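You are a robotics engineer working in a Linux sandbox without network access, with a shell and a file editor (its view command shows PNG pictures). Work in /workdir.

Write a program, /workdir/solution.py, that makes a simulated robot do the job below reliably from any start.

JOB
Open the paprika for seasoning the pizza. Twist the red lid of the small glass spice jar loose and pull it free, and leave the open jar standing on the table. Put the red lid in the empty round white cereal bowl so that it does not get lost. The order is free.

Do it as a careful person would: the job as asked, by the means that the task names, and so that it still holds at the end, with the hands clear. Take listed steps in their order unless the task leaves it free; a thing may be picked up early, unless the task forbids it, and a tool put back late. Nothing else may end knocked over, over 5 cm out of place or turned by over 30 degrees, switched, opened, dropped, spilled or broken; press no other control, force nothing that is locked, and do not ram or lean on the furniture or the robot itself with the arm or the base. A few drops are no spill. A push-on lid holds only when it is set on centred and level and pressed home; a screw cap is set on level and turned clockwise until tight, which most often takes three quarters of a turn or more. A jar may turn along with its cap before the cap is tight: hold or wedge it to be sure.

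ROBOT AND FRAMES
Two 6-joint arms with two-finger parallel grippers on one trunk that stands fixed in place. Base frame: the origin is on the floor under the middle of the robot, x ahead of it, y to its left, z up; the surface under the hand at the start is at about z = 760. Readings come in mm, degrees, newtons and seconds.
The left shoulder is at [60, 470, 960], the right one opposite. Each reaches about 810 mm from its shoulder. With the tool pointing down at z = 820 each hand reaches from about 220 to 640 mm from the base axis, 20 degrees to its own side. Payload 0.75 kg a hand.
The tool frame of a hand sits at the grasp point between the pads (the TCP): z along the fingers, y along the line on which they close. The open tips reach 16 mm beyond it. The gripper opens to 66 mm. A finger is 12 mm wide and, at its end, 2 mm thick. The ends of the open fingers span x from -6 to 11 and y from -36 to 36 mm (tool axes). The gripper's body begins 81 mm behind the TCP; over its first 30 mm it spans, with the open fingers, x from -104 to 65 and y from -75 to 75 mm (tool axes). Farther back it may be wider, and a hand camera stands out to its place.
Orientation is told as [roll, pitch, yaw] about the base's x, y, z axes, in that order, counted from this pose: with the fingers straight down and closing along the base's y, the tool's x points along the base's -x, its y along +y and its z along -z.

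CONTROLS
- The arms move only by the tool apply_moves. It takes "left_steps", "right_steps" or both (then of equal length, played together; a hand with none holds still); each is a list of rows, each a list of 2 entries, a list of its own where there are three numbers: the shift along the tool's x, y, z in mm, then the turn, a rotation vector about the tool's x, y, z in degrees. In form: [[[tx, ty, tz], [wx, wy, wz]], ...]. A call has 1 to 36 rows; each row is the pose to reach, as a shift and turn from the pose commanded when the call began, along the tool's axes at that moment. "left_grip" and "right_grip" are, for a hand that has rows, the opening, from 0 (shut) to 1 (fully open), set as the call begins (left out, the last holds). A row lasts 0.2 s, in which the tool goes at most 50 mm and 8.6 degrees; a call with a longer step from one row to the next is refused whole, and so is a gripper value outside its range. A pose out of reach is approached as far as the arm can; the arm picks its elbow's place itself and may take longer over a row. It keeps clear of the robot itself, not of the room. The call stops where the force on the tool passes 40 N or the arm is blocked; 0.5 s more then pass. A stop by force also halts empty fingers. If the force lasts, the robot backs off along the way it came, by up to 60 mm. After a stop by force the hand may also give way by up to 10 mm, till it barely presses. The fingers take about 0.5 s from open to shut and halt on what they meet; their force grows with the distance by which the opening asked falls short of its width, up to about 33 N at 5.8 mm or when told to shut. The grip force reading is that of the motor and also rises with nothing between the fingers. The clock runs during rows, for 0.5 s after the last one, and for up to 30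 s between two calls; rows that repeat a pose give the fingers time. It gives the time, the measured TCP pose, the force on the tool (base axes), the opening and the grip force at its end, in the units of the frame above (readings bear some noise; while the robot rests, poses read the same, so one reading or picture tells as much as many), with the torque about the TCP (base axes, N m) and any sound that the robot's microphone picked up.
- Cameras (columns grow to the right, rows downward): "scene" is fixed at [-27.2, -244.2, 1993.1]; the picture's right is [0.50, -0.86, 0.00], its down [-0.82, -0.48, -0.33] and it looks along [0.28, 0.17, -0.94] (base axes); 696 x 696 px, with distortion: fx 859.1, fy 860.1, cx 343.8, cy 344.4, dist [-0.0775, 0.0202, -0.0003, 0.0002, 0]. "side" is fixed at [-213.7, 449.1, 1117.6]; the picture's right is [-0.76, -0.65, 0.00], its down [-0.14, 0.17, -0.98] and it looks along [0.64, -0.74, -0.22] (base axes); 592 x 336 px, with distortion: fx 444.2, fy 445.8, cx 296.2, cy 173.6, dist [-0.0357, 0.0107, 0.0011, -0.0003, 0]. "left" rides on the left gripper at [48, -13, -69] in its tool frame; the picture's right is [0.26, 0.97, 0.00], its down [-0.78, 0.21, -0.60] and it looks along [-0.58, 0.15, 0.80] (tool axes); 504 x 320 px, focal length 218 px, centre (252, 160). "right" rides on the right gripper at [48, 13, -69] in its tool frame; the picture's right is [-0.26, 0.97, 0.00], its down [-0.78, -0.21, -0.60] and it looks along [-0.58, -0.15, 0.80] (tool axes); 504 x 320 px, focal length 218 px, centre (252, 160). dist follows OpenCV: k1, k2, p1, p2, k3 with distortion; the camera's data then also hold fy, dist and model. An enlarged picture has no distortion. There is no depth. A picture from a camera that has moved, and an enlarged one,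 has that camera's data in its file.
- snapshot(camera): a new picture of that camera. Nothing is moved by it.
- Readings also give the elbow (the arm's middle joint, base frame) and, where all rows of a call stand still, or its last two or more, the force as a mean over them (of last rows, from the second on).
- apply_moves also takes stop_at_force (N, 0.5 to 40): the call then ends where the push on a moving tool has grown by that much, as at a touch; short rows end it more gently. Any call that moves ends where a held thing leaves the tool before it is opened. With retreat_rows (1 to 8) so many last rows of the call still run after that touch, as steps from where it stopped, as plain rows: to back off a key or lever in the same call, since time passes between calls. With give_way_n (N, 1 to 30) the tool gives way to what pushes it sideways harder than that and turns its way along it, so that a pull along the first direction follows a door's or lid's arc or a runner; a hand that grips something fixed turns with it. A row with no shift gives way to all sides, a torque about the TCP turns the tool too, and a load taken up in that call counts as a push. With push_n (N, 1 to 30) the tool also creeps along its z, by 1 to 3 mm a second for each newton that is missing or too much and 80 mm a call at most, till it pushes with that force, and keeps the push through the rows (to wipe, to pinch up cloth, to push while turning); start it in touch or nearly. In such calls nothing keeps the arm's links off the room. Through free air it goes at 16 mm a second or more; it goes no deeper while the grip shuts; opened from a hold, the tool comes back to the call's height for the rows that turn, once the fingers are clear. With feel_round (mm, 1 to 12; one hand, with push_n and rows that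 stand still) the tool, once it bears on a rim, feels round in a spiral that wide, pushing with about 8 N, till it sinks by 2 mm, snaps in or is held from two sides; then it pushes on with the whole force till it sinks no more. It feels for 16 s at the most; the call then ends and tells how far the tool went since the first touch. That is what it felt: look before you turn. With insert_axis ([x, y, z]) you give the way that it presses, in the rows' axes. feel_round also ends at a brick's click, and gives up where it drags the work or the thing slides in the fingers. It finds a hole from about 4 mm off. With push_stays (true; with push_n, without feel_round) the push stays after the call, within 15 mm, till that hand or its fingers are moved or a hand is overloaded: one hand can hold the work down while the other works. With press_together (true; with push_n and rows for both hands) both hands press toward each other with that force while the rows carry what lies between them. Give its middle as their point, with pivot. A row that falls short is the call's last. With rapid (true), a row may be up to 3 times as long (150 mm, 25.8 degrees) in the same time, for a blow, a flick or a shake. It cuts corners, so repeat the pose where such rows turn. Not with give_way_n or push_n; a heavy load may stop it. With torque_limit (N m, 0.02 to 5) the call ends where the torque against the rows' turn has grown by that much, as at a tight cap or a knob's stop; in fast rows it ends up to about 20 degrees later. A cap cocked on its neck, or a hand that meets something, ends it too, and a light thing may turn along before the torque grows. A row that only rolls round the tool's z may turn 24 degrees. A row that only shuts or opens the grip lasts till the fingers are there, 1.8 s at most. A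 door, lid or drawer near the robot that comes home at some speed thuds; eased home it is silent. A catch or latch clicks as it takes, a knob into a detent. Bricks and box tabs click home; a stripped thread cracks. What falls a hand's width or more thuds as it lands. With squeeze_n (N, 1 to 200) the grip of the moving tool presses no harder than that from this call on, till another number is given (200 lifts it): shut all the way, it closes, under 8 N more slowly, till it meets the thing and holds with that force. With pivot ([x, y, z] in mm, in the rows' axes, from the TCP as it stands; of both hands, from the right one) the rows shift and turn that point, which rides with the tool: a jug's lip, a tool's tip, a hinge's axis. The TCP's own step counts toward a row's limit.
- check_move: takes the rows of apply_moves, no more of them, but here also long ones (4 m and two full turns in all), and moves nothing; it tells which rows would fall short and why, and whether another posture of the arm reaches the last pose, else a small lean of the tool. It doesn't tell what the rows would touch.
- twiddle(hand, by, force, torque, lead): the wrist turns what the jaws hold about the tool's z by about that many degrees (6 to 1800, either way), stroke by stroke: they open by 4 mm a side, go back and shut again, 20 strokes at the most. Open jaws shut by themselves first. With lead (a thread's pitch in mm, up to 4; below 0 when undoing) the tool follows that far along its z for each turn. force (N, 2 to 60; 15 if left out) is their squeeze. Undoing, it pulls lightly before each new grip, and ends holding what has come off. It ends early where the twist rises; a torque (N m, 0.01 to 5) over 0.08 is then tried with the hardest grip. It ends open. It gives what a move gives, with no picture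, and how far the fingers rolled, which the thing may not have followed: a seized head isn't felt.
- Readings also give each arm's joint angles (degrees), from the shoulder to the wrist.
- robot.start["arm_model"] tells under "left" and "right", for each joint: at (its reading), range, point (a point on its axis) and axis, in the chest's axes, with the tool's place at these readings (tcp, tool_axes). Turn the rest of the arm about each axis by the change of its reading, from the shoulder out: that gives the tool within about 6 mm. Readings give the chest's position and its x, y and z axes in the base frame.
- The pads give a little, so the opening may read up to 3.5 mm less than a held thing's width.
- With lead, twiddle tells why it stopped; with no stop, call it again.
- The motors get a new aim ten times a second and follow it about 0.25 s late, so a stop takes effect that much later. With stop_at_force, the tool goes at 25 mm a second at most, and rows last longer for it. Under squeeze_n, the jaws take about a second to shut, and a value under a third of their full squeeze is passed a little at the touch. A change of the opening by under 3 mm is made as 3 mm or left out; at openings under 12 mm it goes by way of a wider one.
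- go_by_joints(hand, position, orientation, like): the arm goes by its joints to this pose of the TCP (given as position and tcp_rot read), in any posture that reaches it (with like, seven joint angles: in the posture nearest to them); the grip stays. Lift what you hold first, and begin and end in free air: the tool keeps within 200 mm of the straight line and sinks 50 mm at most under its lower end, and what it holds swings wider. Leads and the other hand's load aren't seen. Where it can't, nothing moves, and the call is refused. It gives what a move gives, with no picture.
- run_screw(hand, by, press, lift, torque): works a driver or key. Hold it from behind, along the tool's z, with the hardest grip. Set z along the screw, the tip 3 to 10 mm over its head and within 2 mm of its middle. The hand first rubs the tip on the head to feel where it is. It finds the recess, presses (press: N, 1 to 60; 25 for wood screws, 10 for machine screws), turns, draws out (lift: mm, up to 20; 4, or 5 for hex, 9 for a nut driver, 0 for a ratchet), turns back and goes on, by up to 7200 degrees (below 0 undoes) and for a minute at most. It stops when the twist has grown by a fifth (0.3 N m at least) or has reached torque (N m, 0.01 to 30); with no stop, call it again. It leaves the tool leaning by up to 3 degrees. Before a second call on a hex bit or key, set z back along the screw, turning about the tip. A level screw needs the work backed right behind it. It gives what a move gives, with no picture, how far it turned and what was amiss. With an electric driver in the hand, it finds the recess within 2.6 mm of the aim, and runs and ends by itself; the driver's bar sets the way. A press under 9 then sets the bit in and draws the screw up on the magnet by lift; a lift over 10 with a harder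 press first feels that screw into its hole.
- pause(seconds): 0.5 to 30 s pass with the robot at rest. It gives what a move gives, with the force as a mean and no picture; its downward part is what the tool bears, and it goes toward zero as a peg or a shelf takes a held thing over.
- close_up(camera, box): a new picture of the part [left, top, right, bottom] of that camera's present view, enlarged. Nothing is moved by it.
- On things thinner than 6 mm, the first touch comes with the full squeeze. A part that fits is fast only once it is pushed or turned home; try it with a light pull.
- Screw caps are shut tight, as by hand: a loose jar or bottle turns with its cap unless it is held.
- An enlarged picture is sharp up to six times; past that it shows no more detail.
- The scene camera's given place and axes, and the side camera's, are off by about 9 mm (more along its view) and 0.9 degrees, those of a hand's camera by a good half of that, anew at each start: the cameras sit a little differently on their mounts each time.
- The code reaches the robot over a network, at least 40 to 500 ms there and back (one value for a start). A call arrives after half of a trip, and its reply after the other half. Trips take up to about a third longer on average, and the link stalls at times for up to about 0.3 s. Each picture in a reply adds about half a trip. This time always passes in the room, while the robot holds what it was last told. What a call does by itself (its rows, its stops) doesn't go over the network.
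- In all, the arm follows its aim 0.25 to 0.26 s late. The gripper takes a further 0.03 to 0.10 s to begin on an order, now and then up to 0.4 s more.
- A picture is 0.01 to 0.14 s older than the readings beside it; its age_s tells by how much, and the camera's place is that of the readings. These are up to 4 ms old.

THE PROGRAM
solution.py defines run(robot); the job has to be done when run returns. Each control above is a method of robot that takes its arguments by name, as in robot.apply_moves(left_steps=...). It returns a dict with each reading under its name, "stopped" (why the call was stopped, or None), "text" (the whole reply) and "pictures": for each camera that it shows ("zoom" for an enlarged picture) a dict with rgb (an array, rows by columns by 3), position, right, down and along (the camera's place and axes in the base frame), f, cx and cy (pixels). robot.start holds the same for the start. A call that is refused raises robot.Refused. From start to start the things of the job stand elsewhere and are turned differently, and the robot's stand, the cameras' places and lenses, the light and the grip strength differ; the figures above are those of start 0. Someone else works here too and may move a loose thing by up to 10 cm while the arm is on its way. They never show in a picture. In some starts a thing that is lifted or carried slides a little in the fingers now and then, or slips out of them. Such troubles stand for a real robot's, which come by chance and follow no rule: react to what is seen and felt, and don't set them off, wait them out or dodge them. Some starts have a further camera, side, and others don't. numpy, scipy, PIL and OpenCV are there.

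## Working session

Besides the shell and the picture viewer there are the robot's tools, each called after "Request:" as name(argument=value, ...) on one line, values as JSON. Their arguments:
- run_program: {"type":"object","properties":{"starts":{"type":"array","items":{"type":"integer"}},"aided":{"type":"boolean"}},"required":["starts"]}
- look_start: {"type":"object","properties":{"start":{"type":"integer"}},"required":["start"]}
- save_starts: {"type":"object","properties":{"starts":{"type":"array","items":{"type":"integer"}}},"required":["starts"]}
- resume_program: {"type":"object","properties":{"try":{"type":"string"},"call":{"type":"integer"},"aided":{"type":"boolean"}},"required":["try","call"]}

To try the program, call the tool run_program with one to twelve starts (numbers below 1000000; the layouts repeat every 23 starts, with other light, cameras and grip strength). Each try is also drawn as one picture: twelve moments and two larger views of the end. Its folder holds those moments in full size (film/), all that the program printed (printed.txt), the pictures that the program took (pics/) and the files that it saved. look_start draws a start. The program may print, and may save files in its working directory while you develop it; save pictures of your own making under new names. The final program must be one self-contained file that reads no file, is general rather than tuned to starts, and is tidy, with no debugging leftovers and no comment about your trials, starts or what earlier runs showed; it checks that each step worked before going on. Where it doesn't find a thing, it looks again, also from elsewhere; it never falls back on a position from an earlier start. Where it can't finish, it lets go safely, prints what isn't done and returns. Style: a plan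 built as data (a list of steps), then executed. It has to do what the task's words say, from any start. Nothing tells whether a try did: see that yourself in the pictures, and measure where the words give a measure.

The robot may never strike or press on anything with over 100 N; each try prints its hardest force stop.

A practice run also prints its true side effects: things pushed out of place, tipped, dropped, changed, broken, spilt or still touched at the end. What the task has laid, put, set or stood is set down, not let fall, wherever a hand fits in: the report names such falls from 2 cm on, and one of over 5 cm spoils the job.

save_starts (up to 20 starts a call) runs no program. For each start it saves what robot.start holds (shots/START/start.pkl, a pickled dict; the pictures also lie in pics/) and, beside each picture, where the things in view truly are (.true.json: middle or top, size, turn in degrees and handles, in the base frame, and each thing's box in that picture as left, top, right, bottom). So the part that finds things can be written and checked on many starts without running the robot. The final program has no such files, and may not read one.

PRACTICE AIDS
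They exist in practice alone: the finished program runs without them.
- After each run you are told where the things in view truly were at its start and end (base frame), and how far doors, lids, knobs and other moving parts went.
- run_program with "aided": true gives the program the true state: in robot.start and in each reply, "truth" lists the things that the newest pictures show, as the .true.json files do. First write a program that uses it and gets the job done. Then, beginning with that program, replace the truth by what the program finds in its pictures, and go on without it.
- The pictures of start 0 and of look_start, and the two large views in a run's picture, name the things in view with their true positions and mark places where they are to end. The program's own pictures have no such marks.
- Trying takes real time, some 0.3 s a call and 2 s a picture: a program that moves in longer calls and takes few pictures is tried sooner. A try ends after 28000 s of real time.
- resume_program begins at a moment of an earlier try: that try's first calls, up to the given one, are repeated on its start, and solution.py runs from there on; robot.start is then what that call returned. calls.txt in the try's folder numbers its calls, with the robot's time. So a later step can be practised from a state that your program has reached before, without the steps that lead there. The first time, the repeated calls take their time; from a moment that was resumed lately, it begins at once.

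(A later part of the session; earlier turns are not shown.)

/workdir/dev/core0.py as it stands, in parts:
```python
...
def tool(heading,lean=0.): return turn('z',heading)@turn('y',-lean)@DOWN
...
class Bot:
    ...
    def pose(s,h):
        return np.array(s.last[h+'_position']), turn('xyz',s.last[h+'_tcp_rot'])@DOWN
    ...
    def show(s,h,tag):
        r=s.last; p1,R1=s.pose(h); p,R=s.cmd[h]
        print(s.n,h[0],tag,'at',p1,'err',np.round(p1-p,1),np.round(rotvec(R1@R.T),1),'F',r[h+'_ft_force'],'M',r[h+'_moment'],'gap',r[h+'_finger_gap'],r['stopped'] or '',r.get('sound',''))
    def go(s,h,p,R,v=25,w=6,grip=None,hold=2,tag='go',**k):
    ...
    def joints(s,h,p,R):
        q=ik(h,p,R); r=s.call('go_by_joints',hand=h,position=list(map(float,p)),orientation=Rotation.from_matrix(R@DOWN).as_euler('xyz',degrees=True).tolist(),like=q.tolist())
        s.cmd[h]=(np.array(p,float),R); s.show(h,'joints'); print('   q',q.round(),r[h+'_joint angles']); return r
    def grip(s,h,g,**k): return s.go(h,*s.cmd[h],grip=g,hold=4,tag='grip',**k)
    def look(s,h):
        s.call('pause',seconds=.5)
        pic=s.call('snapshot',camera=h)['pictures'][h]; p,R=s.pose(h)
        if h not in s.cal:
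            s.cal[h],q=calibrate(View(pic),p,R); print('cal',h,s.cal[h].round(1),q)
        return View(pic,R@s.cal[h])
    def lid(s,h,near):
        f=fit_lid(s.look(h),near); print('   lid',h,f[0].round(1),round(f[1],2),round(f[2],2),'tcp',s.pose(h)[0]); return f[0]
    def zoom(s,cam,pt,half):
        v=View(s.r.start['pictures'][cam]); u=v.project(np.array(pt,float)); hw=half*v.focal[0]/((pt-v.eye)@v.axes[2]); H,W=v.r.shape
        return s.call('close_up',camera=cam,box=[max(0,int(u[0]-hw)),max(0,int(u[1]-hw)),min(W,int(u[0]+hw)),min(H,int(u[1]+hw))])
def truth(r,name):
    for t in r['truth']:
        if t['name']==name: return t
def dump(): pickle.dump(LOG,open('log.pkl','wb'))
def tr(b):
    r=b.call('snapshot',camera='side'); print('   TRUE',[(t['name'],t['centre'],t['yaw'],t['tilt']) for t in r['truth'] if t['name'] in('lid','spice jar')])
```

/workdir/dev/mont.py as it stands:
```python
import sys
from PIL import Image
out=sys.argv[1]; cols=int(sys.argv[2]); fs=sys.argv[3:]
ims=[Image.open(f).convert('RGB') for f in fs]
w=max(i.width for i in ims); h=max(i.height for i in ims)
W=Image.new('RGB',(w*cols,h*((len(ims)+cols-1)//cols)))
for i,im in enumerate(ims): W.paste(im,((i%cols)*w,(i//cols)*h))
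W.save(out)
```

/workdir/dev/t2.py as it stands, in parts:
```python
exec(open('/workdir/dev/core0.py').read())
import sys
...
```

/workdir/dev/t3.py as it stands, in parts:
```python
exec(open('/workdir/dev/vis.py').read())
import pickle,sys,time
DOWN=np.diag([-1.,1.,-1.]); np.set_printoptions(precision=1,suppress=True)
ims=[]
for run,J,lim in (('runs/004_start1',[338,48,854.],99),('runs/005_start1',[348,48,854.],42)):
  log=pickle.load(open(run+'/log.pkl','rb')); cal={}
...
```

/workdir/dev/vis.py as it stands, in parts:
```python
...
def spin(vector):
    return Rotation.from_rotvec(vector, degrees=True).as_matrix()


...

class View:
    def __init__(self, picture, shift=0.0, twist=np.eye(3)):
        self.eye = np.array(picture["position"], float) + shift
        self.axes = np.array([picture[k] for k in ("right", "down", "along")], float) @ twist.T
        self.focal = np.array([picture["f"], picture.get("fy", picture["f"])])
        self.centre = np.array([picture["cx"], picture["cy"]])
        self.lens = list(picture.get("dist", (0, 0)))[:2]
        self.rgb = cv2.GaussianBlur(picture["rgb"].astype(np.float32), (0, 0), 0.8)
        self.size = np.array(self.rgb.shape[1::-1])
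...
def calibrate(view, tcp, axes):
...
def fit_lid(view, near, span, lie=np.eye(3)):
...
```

```bash
cd /workdir; python dev/mont.py /tmp/m0.png 2 start0/pics/000_scene.png start0/pics/000_side.png start0/pics/000_left.png start0/pics/000_right.png; cat runs/005_start1/printed.txt | head -80; cat runs/005_start1/calls.txt | head -50; cat tbl.py; python tbl.py
```

```text
1 r go at [ 332.3 -249.2 1025.4] err [ 2.3  0.8 -4.6] [-0.7  0.6 -0.3] F [11.8, 9.5, 5.8] M [-0.37, 0.27, -0.02] gap 66.0  
2 l go at [ 330.3  198.  1023. ] err [ 0.3 -2.  -7. ] [0.6 0.8 0.2] F [10.0, -10.7, 2.5] M [0.27, 0.1, 0.02] gap 66.0  
cal left [-5.1  1.4  8.1] 0.43333333333333335
cal right [ 3.2 -3.6 -1.8] 0.9166666666666666
7 l joints at [320.3 100.5 935.5] err [ 1.3  0.2 -1. ] [ 0.3 -0.2  0. ] F [1.0, -2.4, 7.0] M [0.29, 0.07, 0.2] gap 66.0  
   q [ 45.   7.   0. 136. -41. -36.  25.] [44.9, 7.2, 0.0, 135.8, -41.3, -36.1, 25.1]
   lid left [353.6  42.5 853.8] 0.83 0.59 tcp [320.  100.6 935.2]
10 l go at [330.5  96.5 861.4] err [-4.1  1.7 -4.9] [ 0.7  0.5 -0.3] F [-7.2, 5.3, 8.0] M [0.38, 0.1, -0.02] gap 66.0  
   lid left [353.9  78.7 854. ] 0.23 0.93 tcp [330.8  96.3 861.6]
13 l go at [339.  117.9 820.3] err [-0.6  0.  -0.5] [ 0.1  0.  -0.1] F [2.1, -5.1, 6.2] M [0.36, 0.18, 0.15] gap 66.0  
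   lid left [360.1  45.1 863.2] 0.61 0.99 tcp [338.8 118.1 820. ]
16 l go at [357.9  48.  805.9] err [-2.2  2.9 -5.3] [ 0.5  0.2 -0.2] F [-6.4, 9.2, 7.3] M [-0.28, -0.12, -0.18] gap 66.0  
19 l grip at [358.5  46.9 805.5] err [-1.6  1.8 -5.7] [0.6 0.8 0.2] F [-5.2, 7.5, 6.5] M [-0.25, -0.14, -0.18] gap 38.4  
   TRUE [('spice jar', [344.0, 49.0, 810.0], -138.0, 2), ('lid', [345.0, 49.0, 855.0], -138.0, 2)]
21 r go at [323.6   2.2 951.9] err [ 1.  -3.5 -0. ] [-0.7 -0.1  0. ] F [-7.8, -14.3, -0.4] M [-0.31, 0.28, 0.05] gap 66.0  
   lid right [343.3  51.6 864. ] 0.75 0.94 tcp [323.7   2.6 952.2]
24 r go at [335.9  26.2 902.5] err [ 0.3 -4.2 -0.4] [-0.7 -0.1 -0.1] F [-9.4, -16.0, 1.7] M [-0.44, 0.19, 0.07] gap 66.0  
   lid right [345.4  52.5 859.3] 0.66 0.99 tcp [336.   26.6 902.7]
27 r go at [344.4  41.3 872.4] err [ 1.6 -4.2  0.1] [-0.7 -0.1 -0.1] F [-9.1, -17.0, 1.8] M [-0.37, 0.19, 0.12] gap 66.0  
   lid right [346.6  53.8 856.7] 0.57 0.94 tcp [344.5  41.7 872.6]
30 r go at [346.5  46.7 862.5] err [ 1.1 -3.8 -0.2] [-0.7 -0.2 -0. ] F [-9.6, -17.2, 1.3] M [-0.29, 0.06, 0.1] gap 66.0  
   lid right [347.1  53.4 855.9] 0.58 0.96 tcp [346.6  47.  862.8]
grasp call 32
34 r grip at [345.4  48.9 863. ] err [-0.  -1.6  0.3] [-0.6 -0.2 -0. ] F [-10.7, -18.9, 0.9] M [0.4, -0.13, -0.08] gap 38.1  
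35 r twist at [349.2  50.5 864.1] err [0.6 0.3 2.2] [ 0.1 -0.8  0.5] F [-16.5, -18.3, -0.2] M [0.5, -0.76, -0.26] gap 38.1  
35 l hold at [360.4  46.3 805.8] err [ 0.3  1.2 -5.4] [0.  1.6 1. ] F [0.2, 0.6, 3.8] M [-0.03, 0.27, 0.02] gap 38.4  
   TRUE [('spice jar', [346.0, 48.0, 811.0], -137.0, 2), ('lid', [347.0, 49.0, 856.0], -91.0, 3)]
38 r grip at [349.1  50.2 863.7] err [ 0.5 -0.   1.8] [-0.3 -0.4  0.1] F [-8.9, -12.5, 0.9] M [0.17, -0.07, -0.13] gap 53.1  
39 r back at [349.7  43.9 846.9] err [  3.8  -6.2 -15. ] [-2.1  0.4  0.7] F [11.7, 12.0, 0.1] M [-0.51, 0.51, 0.34] gap 53.1  
   lid right [349.8  53.7 857.3] 0.35 0.99 tcp [349.7  43.9 846.9]
42 r go at [349.6  43.8 847.1] err [  1.   -6.6 -16.3] [-2.1  0.3  0.6] F [0.8, -0.8, -4.4] M [0.0, -0.15, 0.13] gap 53.1  
43 r grip at [346.2  45.5 847.1] err [ -2.4  -4.9 -16.3] [-2.   0.5  0.7] F [-1.0, -0.7, 0.3] M [0.11, -0.29, 0.07] gap 42.3  
44 r twist at [350.2  48.7 855.9] err [-1.1 -1.8 -7.5] [-1.2  0.5 -1. ] F [-18.0, -21.4, -3.0] M [0.17, -0.43, -0.6] gap 35.1  
44 l hold at [361.   46.1 805.9] err [ 0.9  1.  -5.3] [0.1 1.  0.7] F [0.3, 0.4, 3.7] M [0.13, 0.12, 0.39] gap 36.9  
   TRUE [('spice jar', [344.0, 54.0, 811.0], -124.0, 4), ('lid', [343.0, 57.0, 856.0], -78.0, 4)]
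46 r grip at [351.1  48.4 856.8] err [-0.2 -2.1 -6.6] [-1.   0.1 -0. ] F [-11.3, -13.9, -1.8] M [0.19, -0.32, -0.22] gap 53.1  
47 r back at [353.3  41.  844.8] err [  4.7  -9.4 -18.6] [-2.9  0.3  0.7] F [11.8, 8.3, 1.5] M [-0.58, 0.54, 0.42] gap 53.1  
   lid right [353.2  65.4 858.2] 0.56 0.93 tcp [353.3  41.2 844.9]
50 r go at [351.8  59.7 864.1] err [-0.2 -2.4 -0.2] [-0.3 -0.3  0.1] F [-11.5, -21.0, 0.4] M [0.34, -0.14, -0.07] gap 53.4  
51 r grip at [346.5  62.3 864.2] err [-5.5  0.2 -0.1] [-0.4 -0.   0.5] F [-13.2, -17.2, 0.8] M [0.42, -0.34, -0.02] gap 37.2  
52 r twist at [347.2  64.  865. ] err [-7.5  1.8  0.7] [-0.4  0.1  0.5] F [-22.0, -22.5, 0.9] M [0.34, -0.31, -0.28] gap 37.2  
52 l hold at [363.5  48.5 804.6] err [ 3.4  3.4 -6.6] [0.4 1.1 1.2] F [2.2, 1.8, 3.2] M [-0.09, 0.22, -0.15] gap 36.6  
   TRUE [('spice jar', [347.0, 57.0, 811.0], -124.0, 3), ('lid', [347.0, 59.0, 856.0], -34.0, 3)]
54 r grip at [354.3  60.3 865. ] err [-0.4 -1.9  0.7] [-0.3 -0.1  0.2] F [-8.2, -10.6, 3.0] M [-0.32, 0.19, 0.21] gap 53.4  
55 r back at [354.9  53.7 847.9] err [  2.9  -8.4 -16.4] [-2.9 -0.   1.9] F [9.6, 9.0, 2.0] M [-0.6, 0.53, 0.65] gap 53.4  
   lid right [355.9  69.  857.8] 0.5 0.97 tcp [354.9  53.7 847.9]
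58 r go at [355.1  53.8 848.2] err [  0.4 -11.9 -15.7] [-2.9 -0.2  1.9] F [-15.6, -33.0, -3.7] M [0.29, -0.31, 0.36] gap 53.4  
59 r grip at [351.   56.3 847.9] err [ -3.7  -9.4 -16. ] [-3.  -0.   1.8] F [-9.4, -17.3, -0.2] M [-0.48, -0.04, 0.41] gap 40.8  
60 r twist at [355.3  61.8 859.8] err [-2.1 -4.1 -4.1] [-1.2  0.3 -0.9] F [-20.7, -27.6, 0.7] M [0.0, -0.2, -0.33] gap 30.9  
60 l hold at [368.5  52.3 804.7] err [ 8.4  7.2 -6.5] [0.5 0.4 1.7] F [3.4, 6.3, 3.5] M [0.25, 0.03, 0.09] gap 35.4  
   TRUE [('spice jar', [349.0, 67.0, 812.0], -109.0, 10), ('lid', [346.0, 75.0, 857.0], -15.0, 10)]
62 r grip at [356.6  64.6 863.8] err [-0.8 -1.3 -0.1] [-0.5 -0.2  0.3] F [3.5, 3.6, 4.1] M [-0.41, 0.26, 0.26] gap 53.4  
63 r back at [351.7  62.9 857.4] err [-3.  -2.8 -6.5] [-1.6 -0.3  1.9] F [6.0, 6.9, 8.7] M [-0.49, 0.72, 0.68] gap 53.4  
   lid right [355.8 111.8 851.6] 0.28 0.97 tcp [351.8  62.9 857.4]
66 r go at [357.5  69.7 857.9] err [  2.9 -38.8   0.3] [-2.2 -0.9  2. ] F [12.2, 18.9, 3.4] M [-0.43, 0.29, 0.15] gap 52.8 stopped in row 3 (right hand): the force on the tool passed its limit at 40 N (the readings are from after the stop) (hand on the other arm); the commanded pose is now the measured one 
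67 r grip at [353.7  69.9 864.4] err [-3.8  0.2  6.5] [ 0.4 -0.1  0.5] F [0.5, 3.5, 6.4] M [0.04, -0.04, 0.0] gap 0.0  
68 r twist at [362.   73.6 865.2] err [  4.8 -35.    7.6] [ -1.6  -1.6 -28.1] F [12.3, 17.0, 3.9] M [-0.26, 0.37, 0.12] gap 0.0 stopped in row 6 (right hand): the force on the tool passed its limit at 40 N (the readings are from after the stop); the commanded pose is now the measured one 
68 l hold at [384.9  65.6 803.9] err [24.8 20.5 -7.3] [-0.4  2.7  5.2] F [-1.7, 4.2, 1.2] M [-0.37, -0.02, -0.14] gap 35.1 stopped in row 6 (right hand): the force on the tool passed its limit at 40 N (the readings are from after the stop); the commanded pose is now the measured one 
   TRUE [('spice jar', [363.0, 86.0, 812.0], -118.0, 18), ('lid', [362.0, 100.0, 855.0], -19.0, 18)]
70 r grip at [359.9  73.3 863.3] err [-2.1 -0.3 -1.9] [0.  0.1 0. ] F [8.2, 13.2, 1.4] M [-0.44, 0.15, 0.18] gap 53.1  
71 r back at [359.  103.5 868.9] err [ 4.4 -5.  11.3] [ 0.2 -0.7 -0.2] F [-11.1, -27.2, 3.8] M [-0.11, 0.24, 0.17] gap 53.1  
   lid right [366.4 112.  854.4] 0.36 0.95 tcp [359.1 103.8 869. ]
74 r go at [361.6 106.6 870.4] err [-3.6 -2.1 10. ] [ 0.1 -0.6  0.6] F [-16.8, -30.6, 2.9] M [0.41, -0.16, 0.28] gap 53.4  
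75 r grip at [363.7 107.  869.7] err [-1.5 -1.7  9.3] [ 0.2 -1.1  0.6] F [-0.1, -2.4, 8.9] M [-0.56, 0.21, 0.23] gap 38.1  
76 r twist at [362.2 111.  875.7] err [-5.7  2.2 15.3] [ 0.5  1.4 -1.7] F [-16.0, -22.9, 6.9] M [-0.18, 0.68, -0.44] gap 37.8  
76 l hold at [388.9  68.6 804.4] err [28.8 23.5 -6.8] [-0.1  1.3  5.3] F [1.7, 5.7, 1.5] M [0.45, -0.41, 0.14] gap 34.5  
   TRUE [('spice jar', [366.0, 89.0, 812.0], -118.0, 18), ('lid', [361.0, 102.0, 856.0], 17.0, 17)]
78 r grip at [367.5 112.  885. ] err [-0.4  3.2 24.6] [ 1.4 -1.3 -0.1] F [-5.6, -6.8, 10.2] M [-0.33, 0.24, 0.12] gap 53.1  
79 r back at [370.2 101.  859.2] err [ 5.  -7.7 -1.2] [-1.  -0.4  0.7] F [10.7, 9.1, 9.3] M [-0.53, 0.66, 0.62] gap 52.8  
   lid right [373.9 129.1 848. ] 0.34 0.95 tcp [370.3 101.1 859.2]
82 r go at [375.3 105.1 858.3] err [  2.6 -20.7   4.3] [-1.2 -0.7  0.5] F [16.0, 25.8, 3.3] M [-0.38, 0.23, -0.05] gap 52.8 stopped in row 2 (right hand): the force on the tool passed its limit at 40 N (the readings are from after the stop) (hand on the other arm); the commanded pose is now the measured one 
1 3.2 s apply_moves
2 5.8 s apply_moves
3 7.0 s pause
4 7.1 s snapshot
5 8.7 s pause
6 8.9 s snapshot
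7 12.4 s go_by_joints
8 13.6 s pause
9 13.8 s snapshot
10 15.7 s apply_moves
11 16.8 s pause
12 17.0 s snapshot
13 18.9 s apply_moves
14 20.1 s pause
15 20.2 s snapshot
16 22.9 s apply_moves
17 24.1 s pause
18 24.3 s snapshot
19 26.3 s apply_moves
20 26.5 s snapshot
21 29.9 s apply_moves
22 31.1 s pause
23 31.3 s snapshot
24 33.1 s apply_moves
25 34.3 s pause
26 34.5 s snapshot
27 36.5 s apply_moves
28 37.7 s pause
29 37.9 s snapshot
30 39.5 s apply_moves
31 40.7 s pause
32 40.9 s snapshot
33 41.2 s close_up
34 43.2 s apply_moves
35 46.7 s apply_moves
36 46.9 s snapshot
37 47.2 s close_up
38 49.2 s apply_moves
39 51.9 s apply_moves
40 53.1 s pause
41 53.3 s snapshot
42 54.8 s apply_moves
43 56.7 s apply_moves
44 60.2 s apply_moves
45 60.4 s snapshot
46 62.4 s apply_moves
47 65.1 s apply_moves
48 66.3 s pause
49 66.5 s snapshot
50 67.9 s apply_moves
import pickle, json, glob, sys
import numpy as np
for s in range(40):
    st=pickle.load(open(f'shots/{s}/start.pkl','rb'))
    th={}
    for f in glob.glob(f'shots/{s}/pics/*.true.json'):
        for t in json.load(open(f))['things']:
            if 'mozz' not in t['name']: th[t['name']]=t
    print(s, ' | '.join(f"{n}: {[int(x) for x in th[n]['centre']]} {[int(x) for x in th[n]['size']] if n in ('spice jar','small bowl','lid') else ''}" for n in sorted(th)), '| L',st['left_position'],'R',st['right_position'], list(st['pictures']), st['chest position'])
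0 lid: [364, 38, 854] [39, 39, 18] | salt shaker: [420, 270, 804]  | small bowl: [334, -140, 794] [150, 148, 68] | spice jar: [364, 38, 810] [43, 43, 100] | square bowl: [634, 15, 804]  | L [277.1, 87.1, 1074.2] R [327.4, -134.7, 1014.1] ['scene', 'right', 'left', 'side'] [0.1, -0.1, 959.9]
1 lid: [338, 48, 854] [39, 39, 18] | salt shaker: [420, 170, 804]  | small bowl: [388, -327, 794] [150, 148, 68] | spice jar: [338, 48, 810] [43, 43, 100] | square bowl: [634, -85, 804]  | L [282.4, 67.2, 1073.3] R [338.9, -245.8, 1093.9] ['scene', 'right', 'left', 'side'] [-0.1, 0.0, 959.9]
2 lid: [425, 87, 854] [39, 39, 18] | salt shaker: [470, 220, 804]  | small bowl: [409, -172, 794] [150, 148, 68] | spice jar: [425, 87, 810] [43, 43, 100] | L [325.4, 140.0, 1014.4] R [324.4, -142.3, 1014.5] ['scene', 'right', 'left', 'side'] [-0.1, 0.1, 960.1]
3 lid: [499, 116, 854] [39, 39, 18] | salt shaker: [420, 170, 804]  | small bowl: [408, -110, 794] [150, 148, 68] | spice jar: [499, 116, 810] [43, 43, 100] | square bowl: [634, -85, 804]  | L [301.4, 186.9, 1119.2] R [329.9, -128.6, 1013.3] ['scene', 'right', 'left', 'side'] [-0.1, 0.1, 959.9]
4 lid: [445, 135, 854] [39, 39, 18] | salt shaker: [470, 320, 804]  | small bowl: [502, -164, 794] [150, 148, 68] | spice jar: [445, 135, 810] [43, 43, 100] | L [308.1, 176.0, 1108.2] R [274.7, -92.5, 1082.9] ['scene', 'right', 'left', 'side'] [-0.1, -0.0, 960.0]
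5 lid: [325, 29, 854] [39, 39, 18] | salt shaker: [420, 270, 804]  | small bowl: [384, -121, 794] [150, 148, 68] | spice jar: [325, 29, 810] [43, 43, 100] | L [320.1, 151.7, 1014.7] R [329.9, -128.3, 1013.5] ['scene', 'right', 'left', 'side'] [0.1, -0.0, 960.0]
6 lid: [490, 134, 854] [39, 39, 18] | salt shaker: [420, 220, 804]  | small bowl: [350, -36, 794] [150, 148, 68] | spice jar: [490, 134, 810] [43, 43, 100] | L [302.2, 185.2, 1099.3] R [342.5, -89.3, 1013.4] ['scene', 'right', 'left', 'side'] [-0.1, -0.0, 960.0]
7 lid: [441, 136, 854] [39, 39, 18] | salt shaker: [420, 370, 804]  | small bowl: [383, -55, 794] [150, 148, 68] | spice jar: [441, 136, 810] [43, 43, 100] | square bowl: [634, 115, 804]  | L [361.7, 209.4, 1056.2] R [283.1, -64.1, 1086.5] ['scene', 'right', 'left', 'side'] [0.1, -0.0, 959.9]
8 lid: [379, 111, 854] [39, 39, 18] | salt shaker: [470, 270, 804]  | small bowl: [345, -29, 794] [150, 148, 68] | spice jar: [379, 111, 810] [43, 43, 100] | L [294.2, 198.2, 1109.5] R [284.3, -56.4, 1044.0] ['scene', 'right', 'left', 'side'] [0.1, 0.1, 960.2]
9 lid: [324, 37, 854] [39, 39, 18] | salt shaker: [420, 220, 804]  | small bowl: [350, -113, 794] [150, 148, 68] | spice jar: [324, 37, 810] [43, 43, 100] | L [274.5, 94.9, 1081.1] R [377.6, -180.5, 1014.4] ['scene', 'right', 'left', 'side'] [0.1, 0.2, 960.1]
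10 lid: [371, 96, 854] [39, 39, 18] | salt shaker: [420, 170, 804]  | small bowl: [342, -140, 794] [150, 148, 68] | spice jar: [371, 96, 810] [43, 43, 100] | square bowl: [634, -85, 804]  | L [309.0, 174.2, 1094.7] R [277.6, -83.0, 1057.7] ['scene', 'right', 'left', 'side'] [-0.1, -0.1, 960.0]
11 flowered plate: [636, 218, 769]  | lid: [458, 32, 854] [39, 39, 18] | salt shaker: [420, 270, 804]  | small bowl: [322, -125, 794] [150, 148, 68] | spice jar: [458, 32, 810] [43, 43, 100] | square bowl: [634, 15, 804]  | L [374.7, 186.0, 1014.0] R [311.7, -169.1, 1060.0] ['scene', 'right', 'left', 'side'] [-0.1, -0.1, 960.0]
12 lid: [432, 111, 854] [39, 39, 18] | salt shaker: [470, 270, 804]  | small bowl: [470, -129, 794] [150, 148, 68] | spice jar: [432, 111, 810] [43, 43, 100] | L [312.9, 166.1, 1054.2] R [342.2, -89.9, 1012.4] ['scene', 'right', 'left', 'side'] [-0.1, -0.1, 959.7]
13 lid: [418, 96, 854] [39, 39, 18] | salt shaker: [520, 270, 804]  | small bowl: [440, -60, 794] [150, 148, 68] | spice jar: [418, 96, 810] [43, 43, 100] | L [309.0, 173.3, 1115.5] R [345.5, -78.1, 1012.4] ['scene', 'right', 'left', 'side'] [-0.1, 0.1, 960.0]
14 basil sprig: [726, 184, 794]  | flowered plate: [686, 267, 769]  | lid: [372, 146, 854] [39, 39, 18] | pastry brush: [570, 630, 766]  | salt shaker: [470, 320, 804]  | small bowl: [513, -163, 794] [150, 148, 68] | spice jar: [372, 146, 810] [43, 43, 100] | wooden spoon: [650, 600, 768]  | L [417.1, 321.2, 1043.8] R [284.4, -57.6, 1069.3] ['scene', 'right', 'left', 'side'] [-0.0, -0.0, 960.0]
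15 lid: [452, 153, 854] [39, 39, 18] | salt shaker: [420, 220, 804]  | small bowl: [370, -105, 794] [150, 148, 68] | spice jar: [452, 153, 810] [43, 43, 100] | L [286.1, 209.3, 1115.3] R [279.3, -77.7, 1076.5] ['scene', 'right', 'left', 'side'] [-0.2, 0.1, 959.9]
16 lid: [477, 172, 854] [39, 39, 18] | salt shaker: [470, 320, 804]  | small bowl: [393, -120, 794] [150, 148, 68] | spice jar: [477, 172, 810] [43, 43, 100] | L [278.8, 219.4, 1130.5] R [352.5, -33.6, 1012.0] ['scene', 'right', 'left', 'side'] [-0.1, 0.1, 960.2]
17 lid: [488, -35, 854] [39, 39, 18] | salt shaker: [470, 270, 804]  | small bowl: [352, -45, 794] [150, 148, 68] | spice jar: [488, -35, 810] [43, 43, 100] | L [283.1, 63.6, 1077.5] R [326.4, -137.1, 1050.2] ['scene', 'right', 'left', 'side'] [0.1, 0.0, 959.9]
18 lid: [421, 64, 854] [39, 39, 18] | salt shaker: [520, 170, 804]  | small bowl: [500, -255, 794] [150, 148, 68] | spice jar: [421, 64, 810] [43, 43, 100] | L [265.6, 117.7, 1070.8] R [311.8, -168.5, 1107.5] ['scene', 'right', 'left', 'side'] [-0.1, 0.0, 960.1]
19 lid: [385, 113, 854] [39, 39, 18] | salt shaker: [470, 220, 804]  | small bowl: [384, -129, 794] [150, 148, 68] | spice jar: [385, 113, 810] [43, 43, 100] | L [317.9, 156.3, 1077.4] R [282.5, -65.3, 1083.2] ['scene', 'right', 'left', 'side'] [0.1, 0.1, 960.0]
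20 flowered plate: [686, 268, 769]  | lid: [363, 103, 854] [39, 39, 18] | salt shaker: [470, 320, 804]  | small bowl: [433, -157, 794] [150, 148, 68] | spice jar: [363, 103, 810] [43, 43, 100] | square bowl: [684, 65, 804]  | L [394.4, 224.4, 1015.0] R [345.0, -79.9, 1012.8] ['scene', 'right', 'left', 'side'] [-0.2, 0.3, 960.0]
21 lid: [367, 84, 854] [39, 39, 18] | salt shaker: [470, 270, 804]  | small bowl: [437, -97, 794] [150, 148, 68] | spice jar: [367, 84, 810] [43, 43, 100] | L [315.7, 161.4, 1046.0] R [281.2, -70.6, 1064.1] ['scene', 'right', 'left', 'side'] [0.1, -0.1, 960.1]
22 lid: [487, 172, 854] [39, 39, 18] | salt shaker: [420, 220, 804]  | small bowl: [353, -31, 794] [150, 148, 68] | spice jar: [487, 172, 810] [43, 43, 100] | square bowl: [634, -35, 804]  | L [296.7, 194.0, 1135.7] R [351.1, -41.2, 1012.0] ['scene', 'right', 'left', 'side'] [-0.0, 0.0, 960.0]
23 lid: [364, 38, 854] [39, 39, 18] | salt shaker: [420, 270, 804]  | sauce bowl: [682, -203, 796]  | small bowl: [334, -140, 794] [150, 148, 68] | spice jar: [364, 38, 810] [43, 43, 100] | L [315.1, 162.5, 1070.2] R [370.4, -194.2, 1014.3] ['scene', 'right', 'left', 'side'] [0.1, 0.1, 960.1]
24 flowered plate: [636, 117, 769]  | lid: [338, 48, 854] [39, 39, 18] | salt shaker: [420, 170, 804]  | small bowl: [388, -327, 794] [150, 148, 68] | spice jar: [338, 48, 810] [43, 43, 100] | square bowl: [634, -85, 804]  | L [348.6, 61.9, 1012.8] R [313.6, -164.8, 1042.4] ['scene', 'right', 'left', 'side'] [0.0, 0.0, 960.1]
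25 flowered plate: [686, 167, 769]  | lid: [425, 87, 854] [39, 39, 18] | salt shaker: [470, 220, 804]  | small bowl: [409, -172, 794] [150, 148, 68] | spice jar: [425, 87, 810] [43, 43, 100] | L [373.5, 189.0, 1014.6] R [342.5, -89.8, 1036.9] ['scene', 'right', 'left', 'side'] [0.2, 0.0, 960.0]
26 flowered plate: [636, 117, 769]  | lid: [499, 116, 854] [39, 39, 18] | salt shaker: [420, 170, 804]  | small bowl: [408, -110, 794] [150, 148, 68] | spice jar: [499, 116, 810] [43, 43, 100] | L [313.1, 166.5, 1043.2] R [272.2, -100.2, 1061.1] ['scene', 'right', 'left', 'side'] [0.0, -0.1, 960.0]
27 lid: [445, 135, 854] [39, 39, 18] | salt shaker: [470, 320, 804]  | small bowl: [502, -164, 794] [150, 148, 68] | spice jar: [445, 135, 810] [43, 43, 100] | L [290.3, 204.3, 1144.1] R [335.9, -111.8, 1013.8] ['scene', 'right', 'left', 'side'] [-0.0, 0.1, 959.9]
28 lid: [325, 29, 854] [39, 39, 18] | salt shaker: [420, 270, 804]  | sauce bowl: [682, -203, 796]  | small bowl: [384, -121, 794] [150, 148, 68] | spice jar: [325, 29, 810] [43, 43, 100] | square bowl: [634, 15, 804]  | L [264.1, 120.5, 1100.3] R [328.5, -131.9, 1050.4] ['scene', 'right', 'left', 'side'] [-0.0, 0.0, 960.0]
29 lid: [490, 134, 854] [39, 39, 18] | salt shaker: [420, 220, 804]  | small bowl: [350, -36, 794] [150, 148, 68] | spice jar: [490, 134, 810] [43, 43, 100] | square bowl: [634, -35, 804]  | L [347.5, 233.7, 1067.4] R [346.7, -70.4, 1012.8] ['scene', 'right', 'left', 'side'] [-0.1, -0.1, 959.9]
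30 lid: [441, 136, 854] [39, 39, 18] | salt shaker: [420, 370, 804]  | sauce bowl: [682, -103, 796]  | small bowl: [383, -55, 794] [150, 148, 68] | spice jar: [441, 136, 810] [43, 43, 100] | L [280.9, 215.8, 1135.5] R [343.1, -85.7, 1013.3] ['scene', 'right', 'left', 'side'] [-0.1, 0.0, 959.9]
31 lid: [379, 111, 854] [39, 39, 18] | salt shaker: [470, 270, 804]  | small bowl: [345, -29, 794] [150, 148, 68] | spice jar: [379, 111, 810] [43, 43, 100] | L [348.6, 231.8, 1069.8] R [284.5, -53.9, 1048.7] ['scene', 'right', 'left', 'side'] [0.1, -0.2, 959.9]
32 flowered plate: [636, 167, 769]  | lid: [324, 37, 854] [39, 39, 18] | salt shaker: [420, 220, 804]  | small bowl: [350, -113, 794] [150, 148, 68] | spice jar: [324, 37, 810] [43, 43, 100] | square bowl: [634, -35, 804]  | L [337.0, 109.1, 1013.7] R [313.7, -165.4, 1060.7] ['scene', 'right', 'left', 'side'] [-0.1, 0.1, 960.1]
33 basil sprig: [676, 34, 794]  | flowered plate: [636, 117, 769]  | lid: [371, 96, 854] [39, 39, 18] | pastry brush: [520, 480, 766]  | salt shaker: [420, 170, 804]  | small bowl: [342, -140, 794] [150, 148, 68] | spice jar: [371, 96, 810] [43, 43, 100] | L [376.4, 183.3, 1013.6] R [278.9, -78.1, 1050.4] ['scene', 'right', 'left', 'side'] [-0.1, -0.0, 959.9]
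34 lid: [458, 32, 854] [39, 39, 18] | salt shaker: [420, 270, 804]  | small bowl: [322, -125, 794] [150, 148, 68] | spice jar: [458, 32, 810] [43, 43, 100] | square bowl: [634, 15, 804]  | L [338.3, 104.1, 1012.7] R [316.9, -158.9, 1080.0] ['scene', 'right', 'left', 'side'] [0.0, 0.1, 960.0]
35 lid: [432, 111, 854] [39, 39, 18] | salt shaker: [470, 270, 804]  | small bowl: [470, -129, 794] [150, 148, 68] | spice jar: [432, 111, 810] [43, 43, 100] | L [300.4, 188.2, 1092.3] R [335.1, -114.0, 1051.2] ['scene', 'right', 'left', 'side'] [-0.0, 0.1, 960.0]
36 flowered plate: [736, 218, 769]  | lid: [418, 96, 854] [39, 39, 18] | salt shaker: [520, 270, 804]  | small bowl: [440, -60, 794] [150, 148, 68] | spice jar: [418, 96, 810] [43, 43, 100] | L [367.6, 198.8, 1013.5] R [346.4, -72.1, 1012.3] ['scene', 'right', 'left', 'side'] [0.0, 0.1, 960.0]
37 lid: [372, 146, 854] [39, 39, 18] | salt shaker: [470, 320, 804]  | small bowl: [513, -163, 794] [150, 148, 68] | spice jar: [372, 146, 810] [43, 43, 100] | L [306.8, 175.9, 1067.2] R [347.5, -68.6, 1013.0] ['scene', 'right', 'left', 'side'] [-0.0, 0.1, 960.0]
38 lid: [452, 153, 854] [39, 39, 18] | salt shaker: [420, 220, 804]  | small bowl: [370, -105, 794] [150, 148, 68] | spice jar: [452, 153, 810] [43, 43, 100] | L [330.0, 256.7, 1038.8] R [342.1, -89.6, 1013.0] ['scene', 'right', 'left', 'side'] [0.1, -0.0, 960.0]
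39 lid: [477, 172, 854] [39, 39, 18] | salt shaker: [470, 320, 804]  | small bowl: [393, -120, 794] [150, 148, 68] | spice jar: [477, 172, 810] [43, 43, 100] | square bowl: [684, 65, 804]  | L [287.8, 207.7, 1138.5] R [350.7, -48.4, 1011.9] ['scene', 'right', 'left', 'side'] [-0.1, -0.0, 959.8]
```

View /tmp/m0.png

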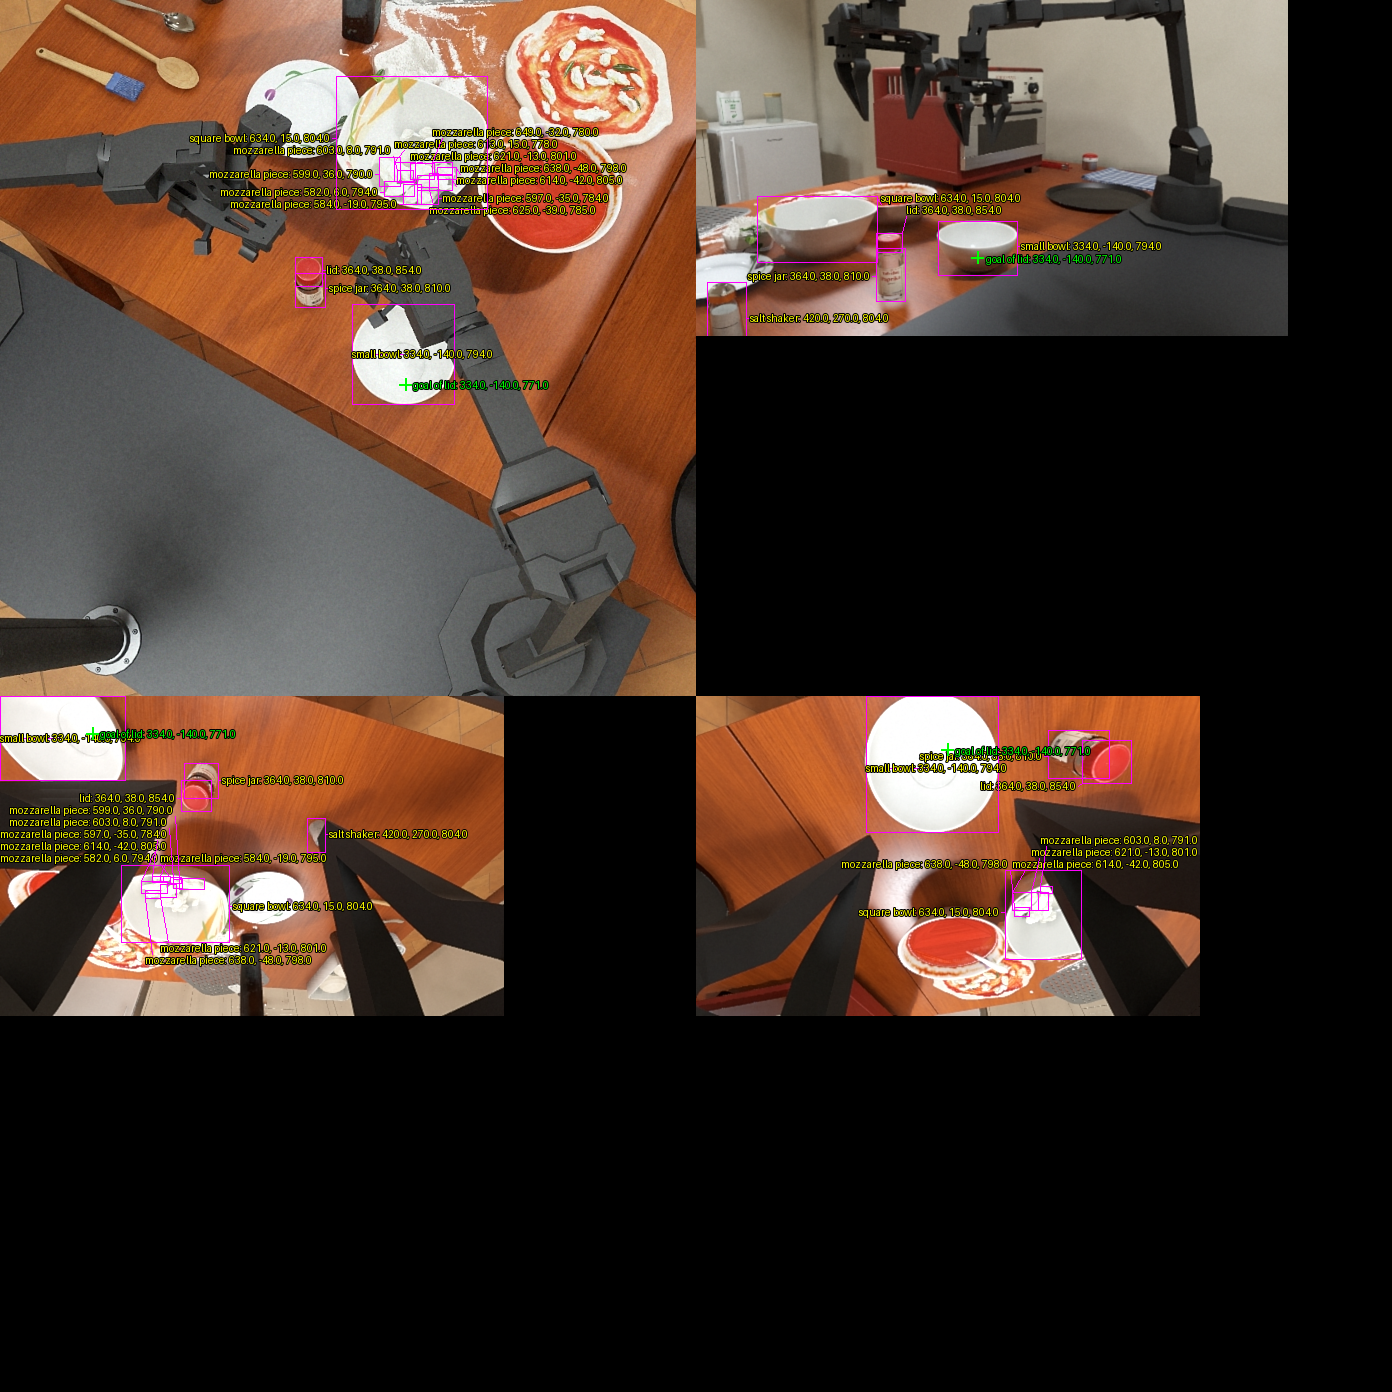

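```bash
cd /workdir; python - <<'E'
src=open('dev/core0.py').read()
head=src[:src.index('class View:')]
tail=src[src.index('LOG=[]'):]
tail=tail.replace("""        if h not in s.cal:
            s.cal[h],q=calibrate(View(pic),p,R); print('cal',h,s.cal[h].round(1),q)
        return View(pic,R@s.cal[h])""","""        if h not in s.cal:
            s.cal[h]=calibrate(View(pic),p,R); print('cal',h,s.cal[h])
        return View(pic,R@s.cal[h][0],spin(R@s.cal[h][1]))""")
tail=tail.replace("""    def lid(s,h,near):
        f=fit_lid(s.look(h),near); print('   lid',h,f[0].round(1),round(f[1],2),round(f[2],2),'tcp',s.pose(h)[0]); return f[0]""","""    def lid(s,h,near,span=15):
        f=fit_lid(s.look(h),near,span); print('   lid',h,f[0].round(1),f[1].round(1),round(f[2],2),round(f[3],2),'tcp',s.pose(h)[0]); return f[0]
    def bias(s,h): return s.cmd[h][0]-s.pose(h)[0]""")
tail=tail.replace("H,W=v.r.shape","W,H=v.size")
open('dev/core1.py','w').write(head+open('dev/vis.py').read()+"\nnp.set_printoptions(precision=1,suppress=True)\n"+tail)
E
cat > dev/e4.py <<'E'
def run(robot):
    b=Bot(robot)
    J=np.array(truth(robot.start,'lid')['centre'])
    try:
        b.go('right',[380,-250,1000],tool(60))
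        b.go('left',[380,250,1000],tool(-40))
        b.look('left'); b.look('right')
        Rh=tool(-68,65); z=Rh[:,2]
        b.joints('left',J-z*70+[0,0,60],Rh)
        L=b.lid('left',J,30)
        b.go('left',L-z*60+[0,0,-5],Rh); L=b.lid('left',L)
        G=L+[0,0,-52]
        b.go('left',G-z*55,Rh); 
        b.go('left',G-z*25+b.bias('left'),Rh,v=12); 
        b.go('left',G-z*3+b.bias('left'),Rh,v=12); b.look('left')
        b.grip('left',0); tr(b)
        Rt=tool(60,40); z=Rt[:,2]
        b.go('right',J-z*70+[0,0,40],Rt); L=b.lid('right',J,30)
        b.go('right',L-z*30+[0,0,10],Rt); L=b.lid('right',L)
        for k in range(9):
            Rt=tool(60,40); z=Rt[:,2]
            b.go('right',L-z*15+[0,0,5]+b.bias('right'),Rt,v=10); L=b.lid('right',L,8)
            b.go('right',L-z*5+b.bias('right'),Rt,v=10)
            print('grasp call',b.n)
            if k==0: b.zoom('side',J,110)
            b.grip('right',0)
            bias=b.bias('right')
            Rt=tool(115,40)
            b.go('right',L-Rt[:,2]*5+bias,Rt,w=4,tag='twist'); b.show('left','hold'); tr(b)
            if k==0: b.zoom('side',J,110)
            b.grip('right',1)
            b.go('right',L-Rt[:,2]*25+[0,0,35],Rt,tag='up',hold=0)
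            Rt=tool(60,40); z=Rt[:,2]
            b.go('right',L-z*35+[0,0,35],Rt,tag='back',hold=0)
            b.go('right',L-z*25+[0,0,10]+bias,Rt,v=10); tr(b)
        b.zoom('side',J,110)
    finally:
        dump()
E
cat dev/core1.py dev/e4.py > solution.py
```

```text
(no output)
```

Request:
run_program(starts=[1], aided=true)

```text
start 1: the program ran to its end; ended at 205 s after 136 calls; force stops 0; side effects: spice jar is still touched; picture: runs/006_start1/film.png
truly, at the start (base frame, mm): spice jar middle [338.0, 48.0, 810.0], turned -137.0 degrees; lid middle [338.0, 48.0, 854.0], turned -137.0 degrees; small bowl middle [388.0, -327.0, 794.0], turned 1.0 degrees; salt shaker middle [420.0, 170.0, 804.0], turned -90.0 degrees; mozzarella piece middle [584.0, -119.0, 795.0], turned -87.0 degrees; mozzarella piece middle [582.0, -95.0, 794.0], turned -80.0 degrees; mozzarella piece middle [614.0, -142.0, 805.0], turned -89.0 degrees; mozzarella piece middle [597.0, -135.0, 784.0], turned -98.0 degrees; mozzarella piece middle [621.0, -113.0, 801.0], turned -56.0 degrees; mozzarella piece middle [638.0, -148.0, 798.0], turned -91.0 degrees; mozzarella crumb middle [576.0, -70.0, 772.0], turned -82.0 degrees; mozzarella piece middle [599.0, -65.0, 790.0], turned -100.0 degrees; square bowl middle [634.0, -85.0, 804.0], turned -90.0 degrees
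truly, at the end (base frame, mm): spice jar middle [340.0, 46.0, 810.0], turned -136.0 degrees; lid middle [340.0, 46.0, 858.0], turned 11.0 degrees; small bowl middle [388.0, -327.0, 794.0], turned 1.0 degrees; salt shaker middle [420.0, 170.0, 804.0], turned -90.0 degrees; mozzarella crumb middle [576.0, -70.0, 772.0], turned -82.0 degrees; mozzarella piece middle [582.0, -95.0, 794.0], turned -80.0 degrees; mozzarella piece middle [599.0, -65.0, 790.0], turned -100.0 degrees; mozzarella piece middle [584.0, -119.0, 795.0], turned -87.0 degrees; mozzarella piece middle [603.0, -92.0, 791.0], turned -92.0 degrees; mozzarella piece middle [597.0, -111.0, 778.0], turned -88.0 degrees; mozzarella piece middle [613.0, -85.0, 778.0], turned -104.0 degrees; mozzarella crumb middle [639.0, -24.0, 773.0], turned -75.0 degrees; mozzarella crumb middle [627.0, -63.0, 769.0], turned -88.0 degrees; flowered plate middle [636.0, 117.0, 769.0], turned -90.0 degrees; mozzarella piece middle [597.0, -135.0, 784.0], turned -98.0 degrees; mozzarella piece middle [621.0, -113.0, 801.0], turned -56.0 degrees
16 r grip at [339.8  49.4 865.2] err [ 1.5 -2.2  0.5] [-0.7 -0.3 -0.1] F [-9.2, -18.6, 2.1] M [0.3, -0.23, 0.13] gap 38.1  
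117 r twist at [342.7  49.5 866.4] err [ 1.9 -0.3  2.5] [-0.  -0.4 -0.3] F [-12.5, -14.7, 2.3] M [0.17, -0.13, -0.21] gap 38.1  
117 l hold at [353.8  48.  806.2] err [-2.6  1.2 -4.4] [ 0.6  0.2 -0.3] F [-1.4, 1.6, 3.6] M [-0.1, -0.08, -0.14] gap 39.0  
   TRUE [('spice jar', [340.0, 47.0, 810.0], -136.0, 1), ('lid', [340.0, 47.0, 858.0], -46.0, 2)]
119 r grip at [342.1  48.8 864.9] err [ 1.3 -1.   1. ] [-0.2 -0.4  0. ] F [-12.5, -14.9, 1.5] M [0.2, -0.19, -0.27] gap 66.0  
120 r up at [344.9  34.2 890.2] err [ -2.9  -1.8 -24.5] [-2.1  1.3  0.1] F [-1.9, -1.0, -8.9] M [0.24, -0.15, -0.29] gap 66.0  
121 r back at [331.4  30.7 904.4] err [  1.7  -0.4 -17.9] [-1.7  0.6 -0.2] F [9.9, 17.2, -3.4] M [-0.33, 0.23, -0.06] gap 66.0  
122 r go at [334.7  38.6 893.6] err [ 3.2 -0.2  4.4] [ 0.2 -0.6 -0.1] F [1.0, 0.7, 5.6] M [-0.39, 0.22, -0.07] gap 66.0  
   TRUE [('spice jar', [340.0, 47.0, 810.0], -136.0, 0), ('lid', [340.0, 47.0, 858.0], -46.0, 0)]
124 r go at [334.9  39.8 873. ] err [ 2.  -2.6  0.4] [-0.4 -0.4 -0. ] F [-5.5, -12.7, 3.3] M [-0.45, 0.27, -0.06] gap 66.0  
   lid right [341.2  50.  860.2] [3.9 2.7] 0.94 1.0 tcp [335.   40.2 873.2]
127 r go at [338.8  46.8 864.8] err [ 1.3 -2.6  1.3] [-0.4 -0.5 -0. ] F [-8.3, -15.7, 4.9] M [-0.35, 0.15, 0.02] gap 66.0  
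grasp call 127
128 r grip at [339.6  47.9 864.8] err [ 2.1 -1.5  1.3] [-0.4 -0.5 -0.1] F [-5.0, -12.3, 2.6] M [0.06, 0.04, -0.07] gap 38.1  
129 r twist at [342.6  48.4 865.8] err [ 2.1 -0.1  3. ] [ 0.1 -0.7 -0.4] F [-12.6, -14.3, 1.5] M [0.23, -0.27, -0.34] gap 38.1  
129 l hold at [353.5  47.6 806.2] err [-2.9  0.8 -4.4] [ 0.6  0.2 -0.4] F [-0.7, -0.4, 2.5] M [0.12, -0.05, 0.1] gap 39.0  
   TRUE [('spice jar', [340.0, 46.0, 810.0], -136.0, 1), ('lid', [339.0, 46.0, 858.0], 11.0, 2)]
131 r grip at [341.6  48.  863.7] err [ 1.1 -0.5  0.9] [-0.3 -0.4  0.1] F [-14.5, -16.2, 1.7] M [0.2, -0.23, -0.26] gap 66.0  
132 r up at [345.2  33.8 889.3] err [ -2.8  -1.6 -25.1] [-2.   1.4  0.2] F [-2.4, -2.0, -8.1] M [0.27, -0.22, -0.28] gap 66.0  
133 r back at [332.7  28.9 904.6] err [  2.7  -1.6 -17.4] [-1.7  0.6 -0.1] F [11.3, 17.9, -3.1] M [-0.37, 0.25, -0.01] gap 66.0  
134 r go at [334.4  37.4 893.5] err [ 3.3 -0.1  5.4] [ 0.  -0.5 -0.2] F [2.7, 1.7, 6.0] M [-0.35, 0.25, -0.06] gap 66.0  
   TRUE [('spice jar', [340.0, 46.0, 810.0], -136.0, 0), ('lid', [340.0, 46.0, 858.0], 11.0, 0)]
```

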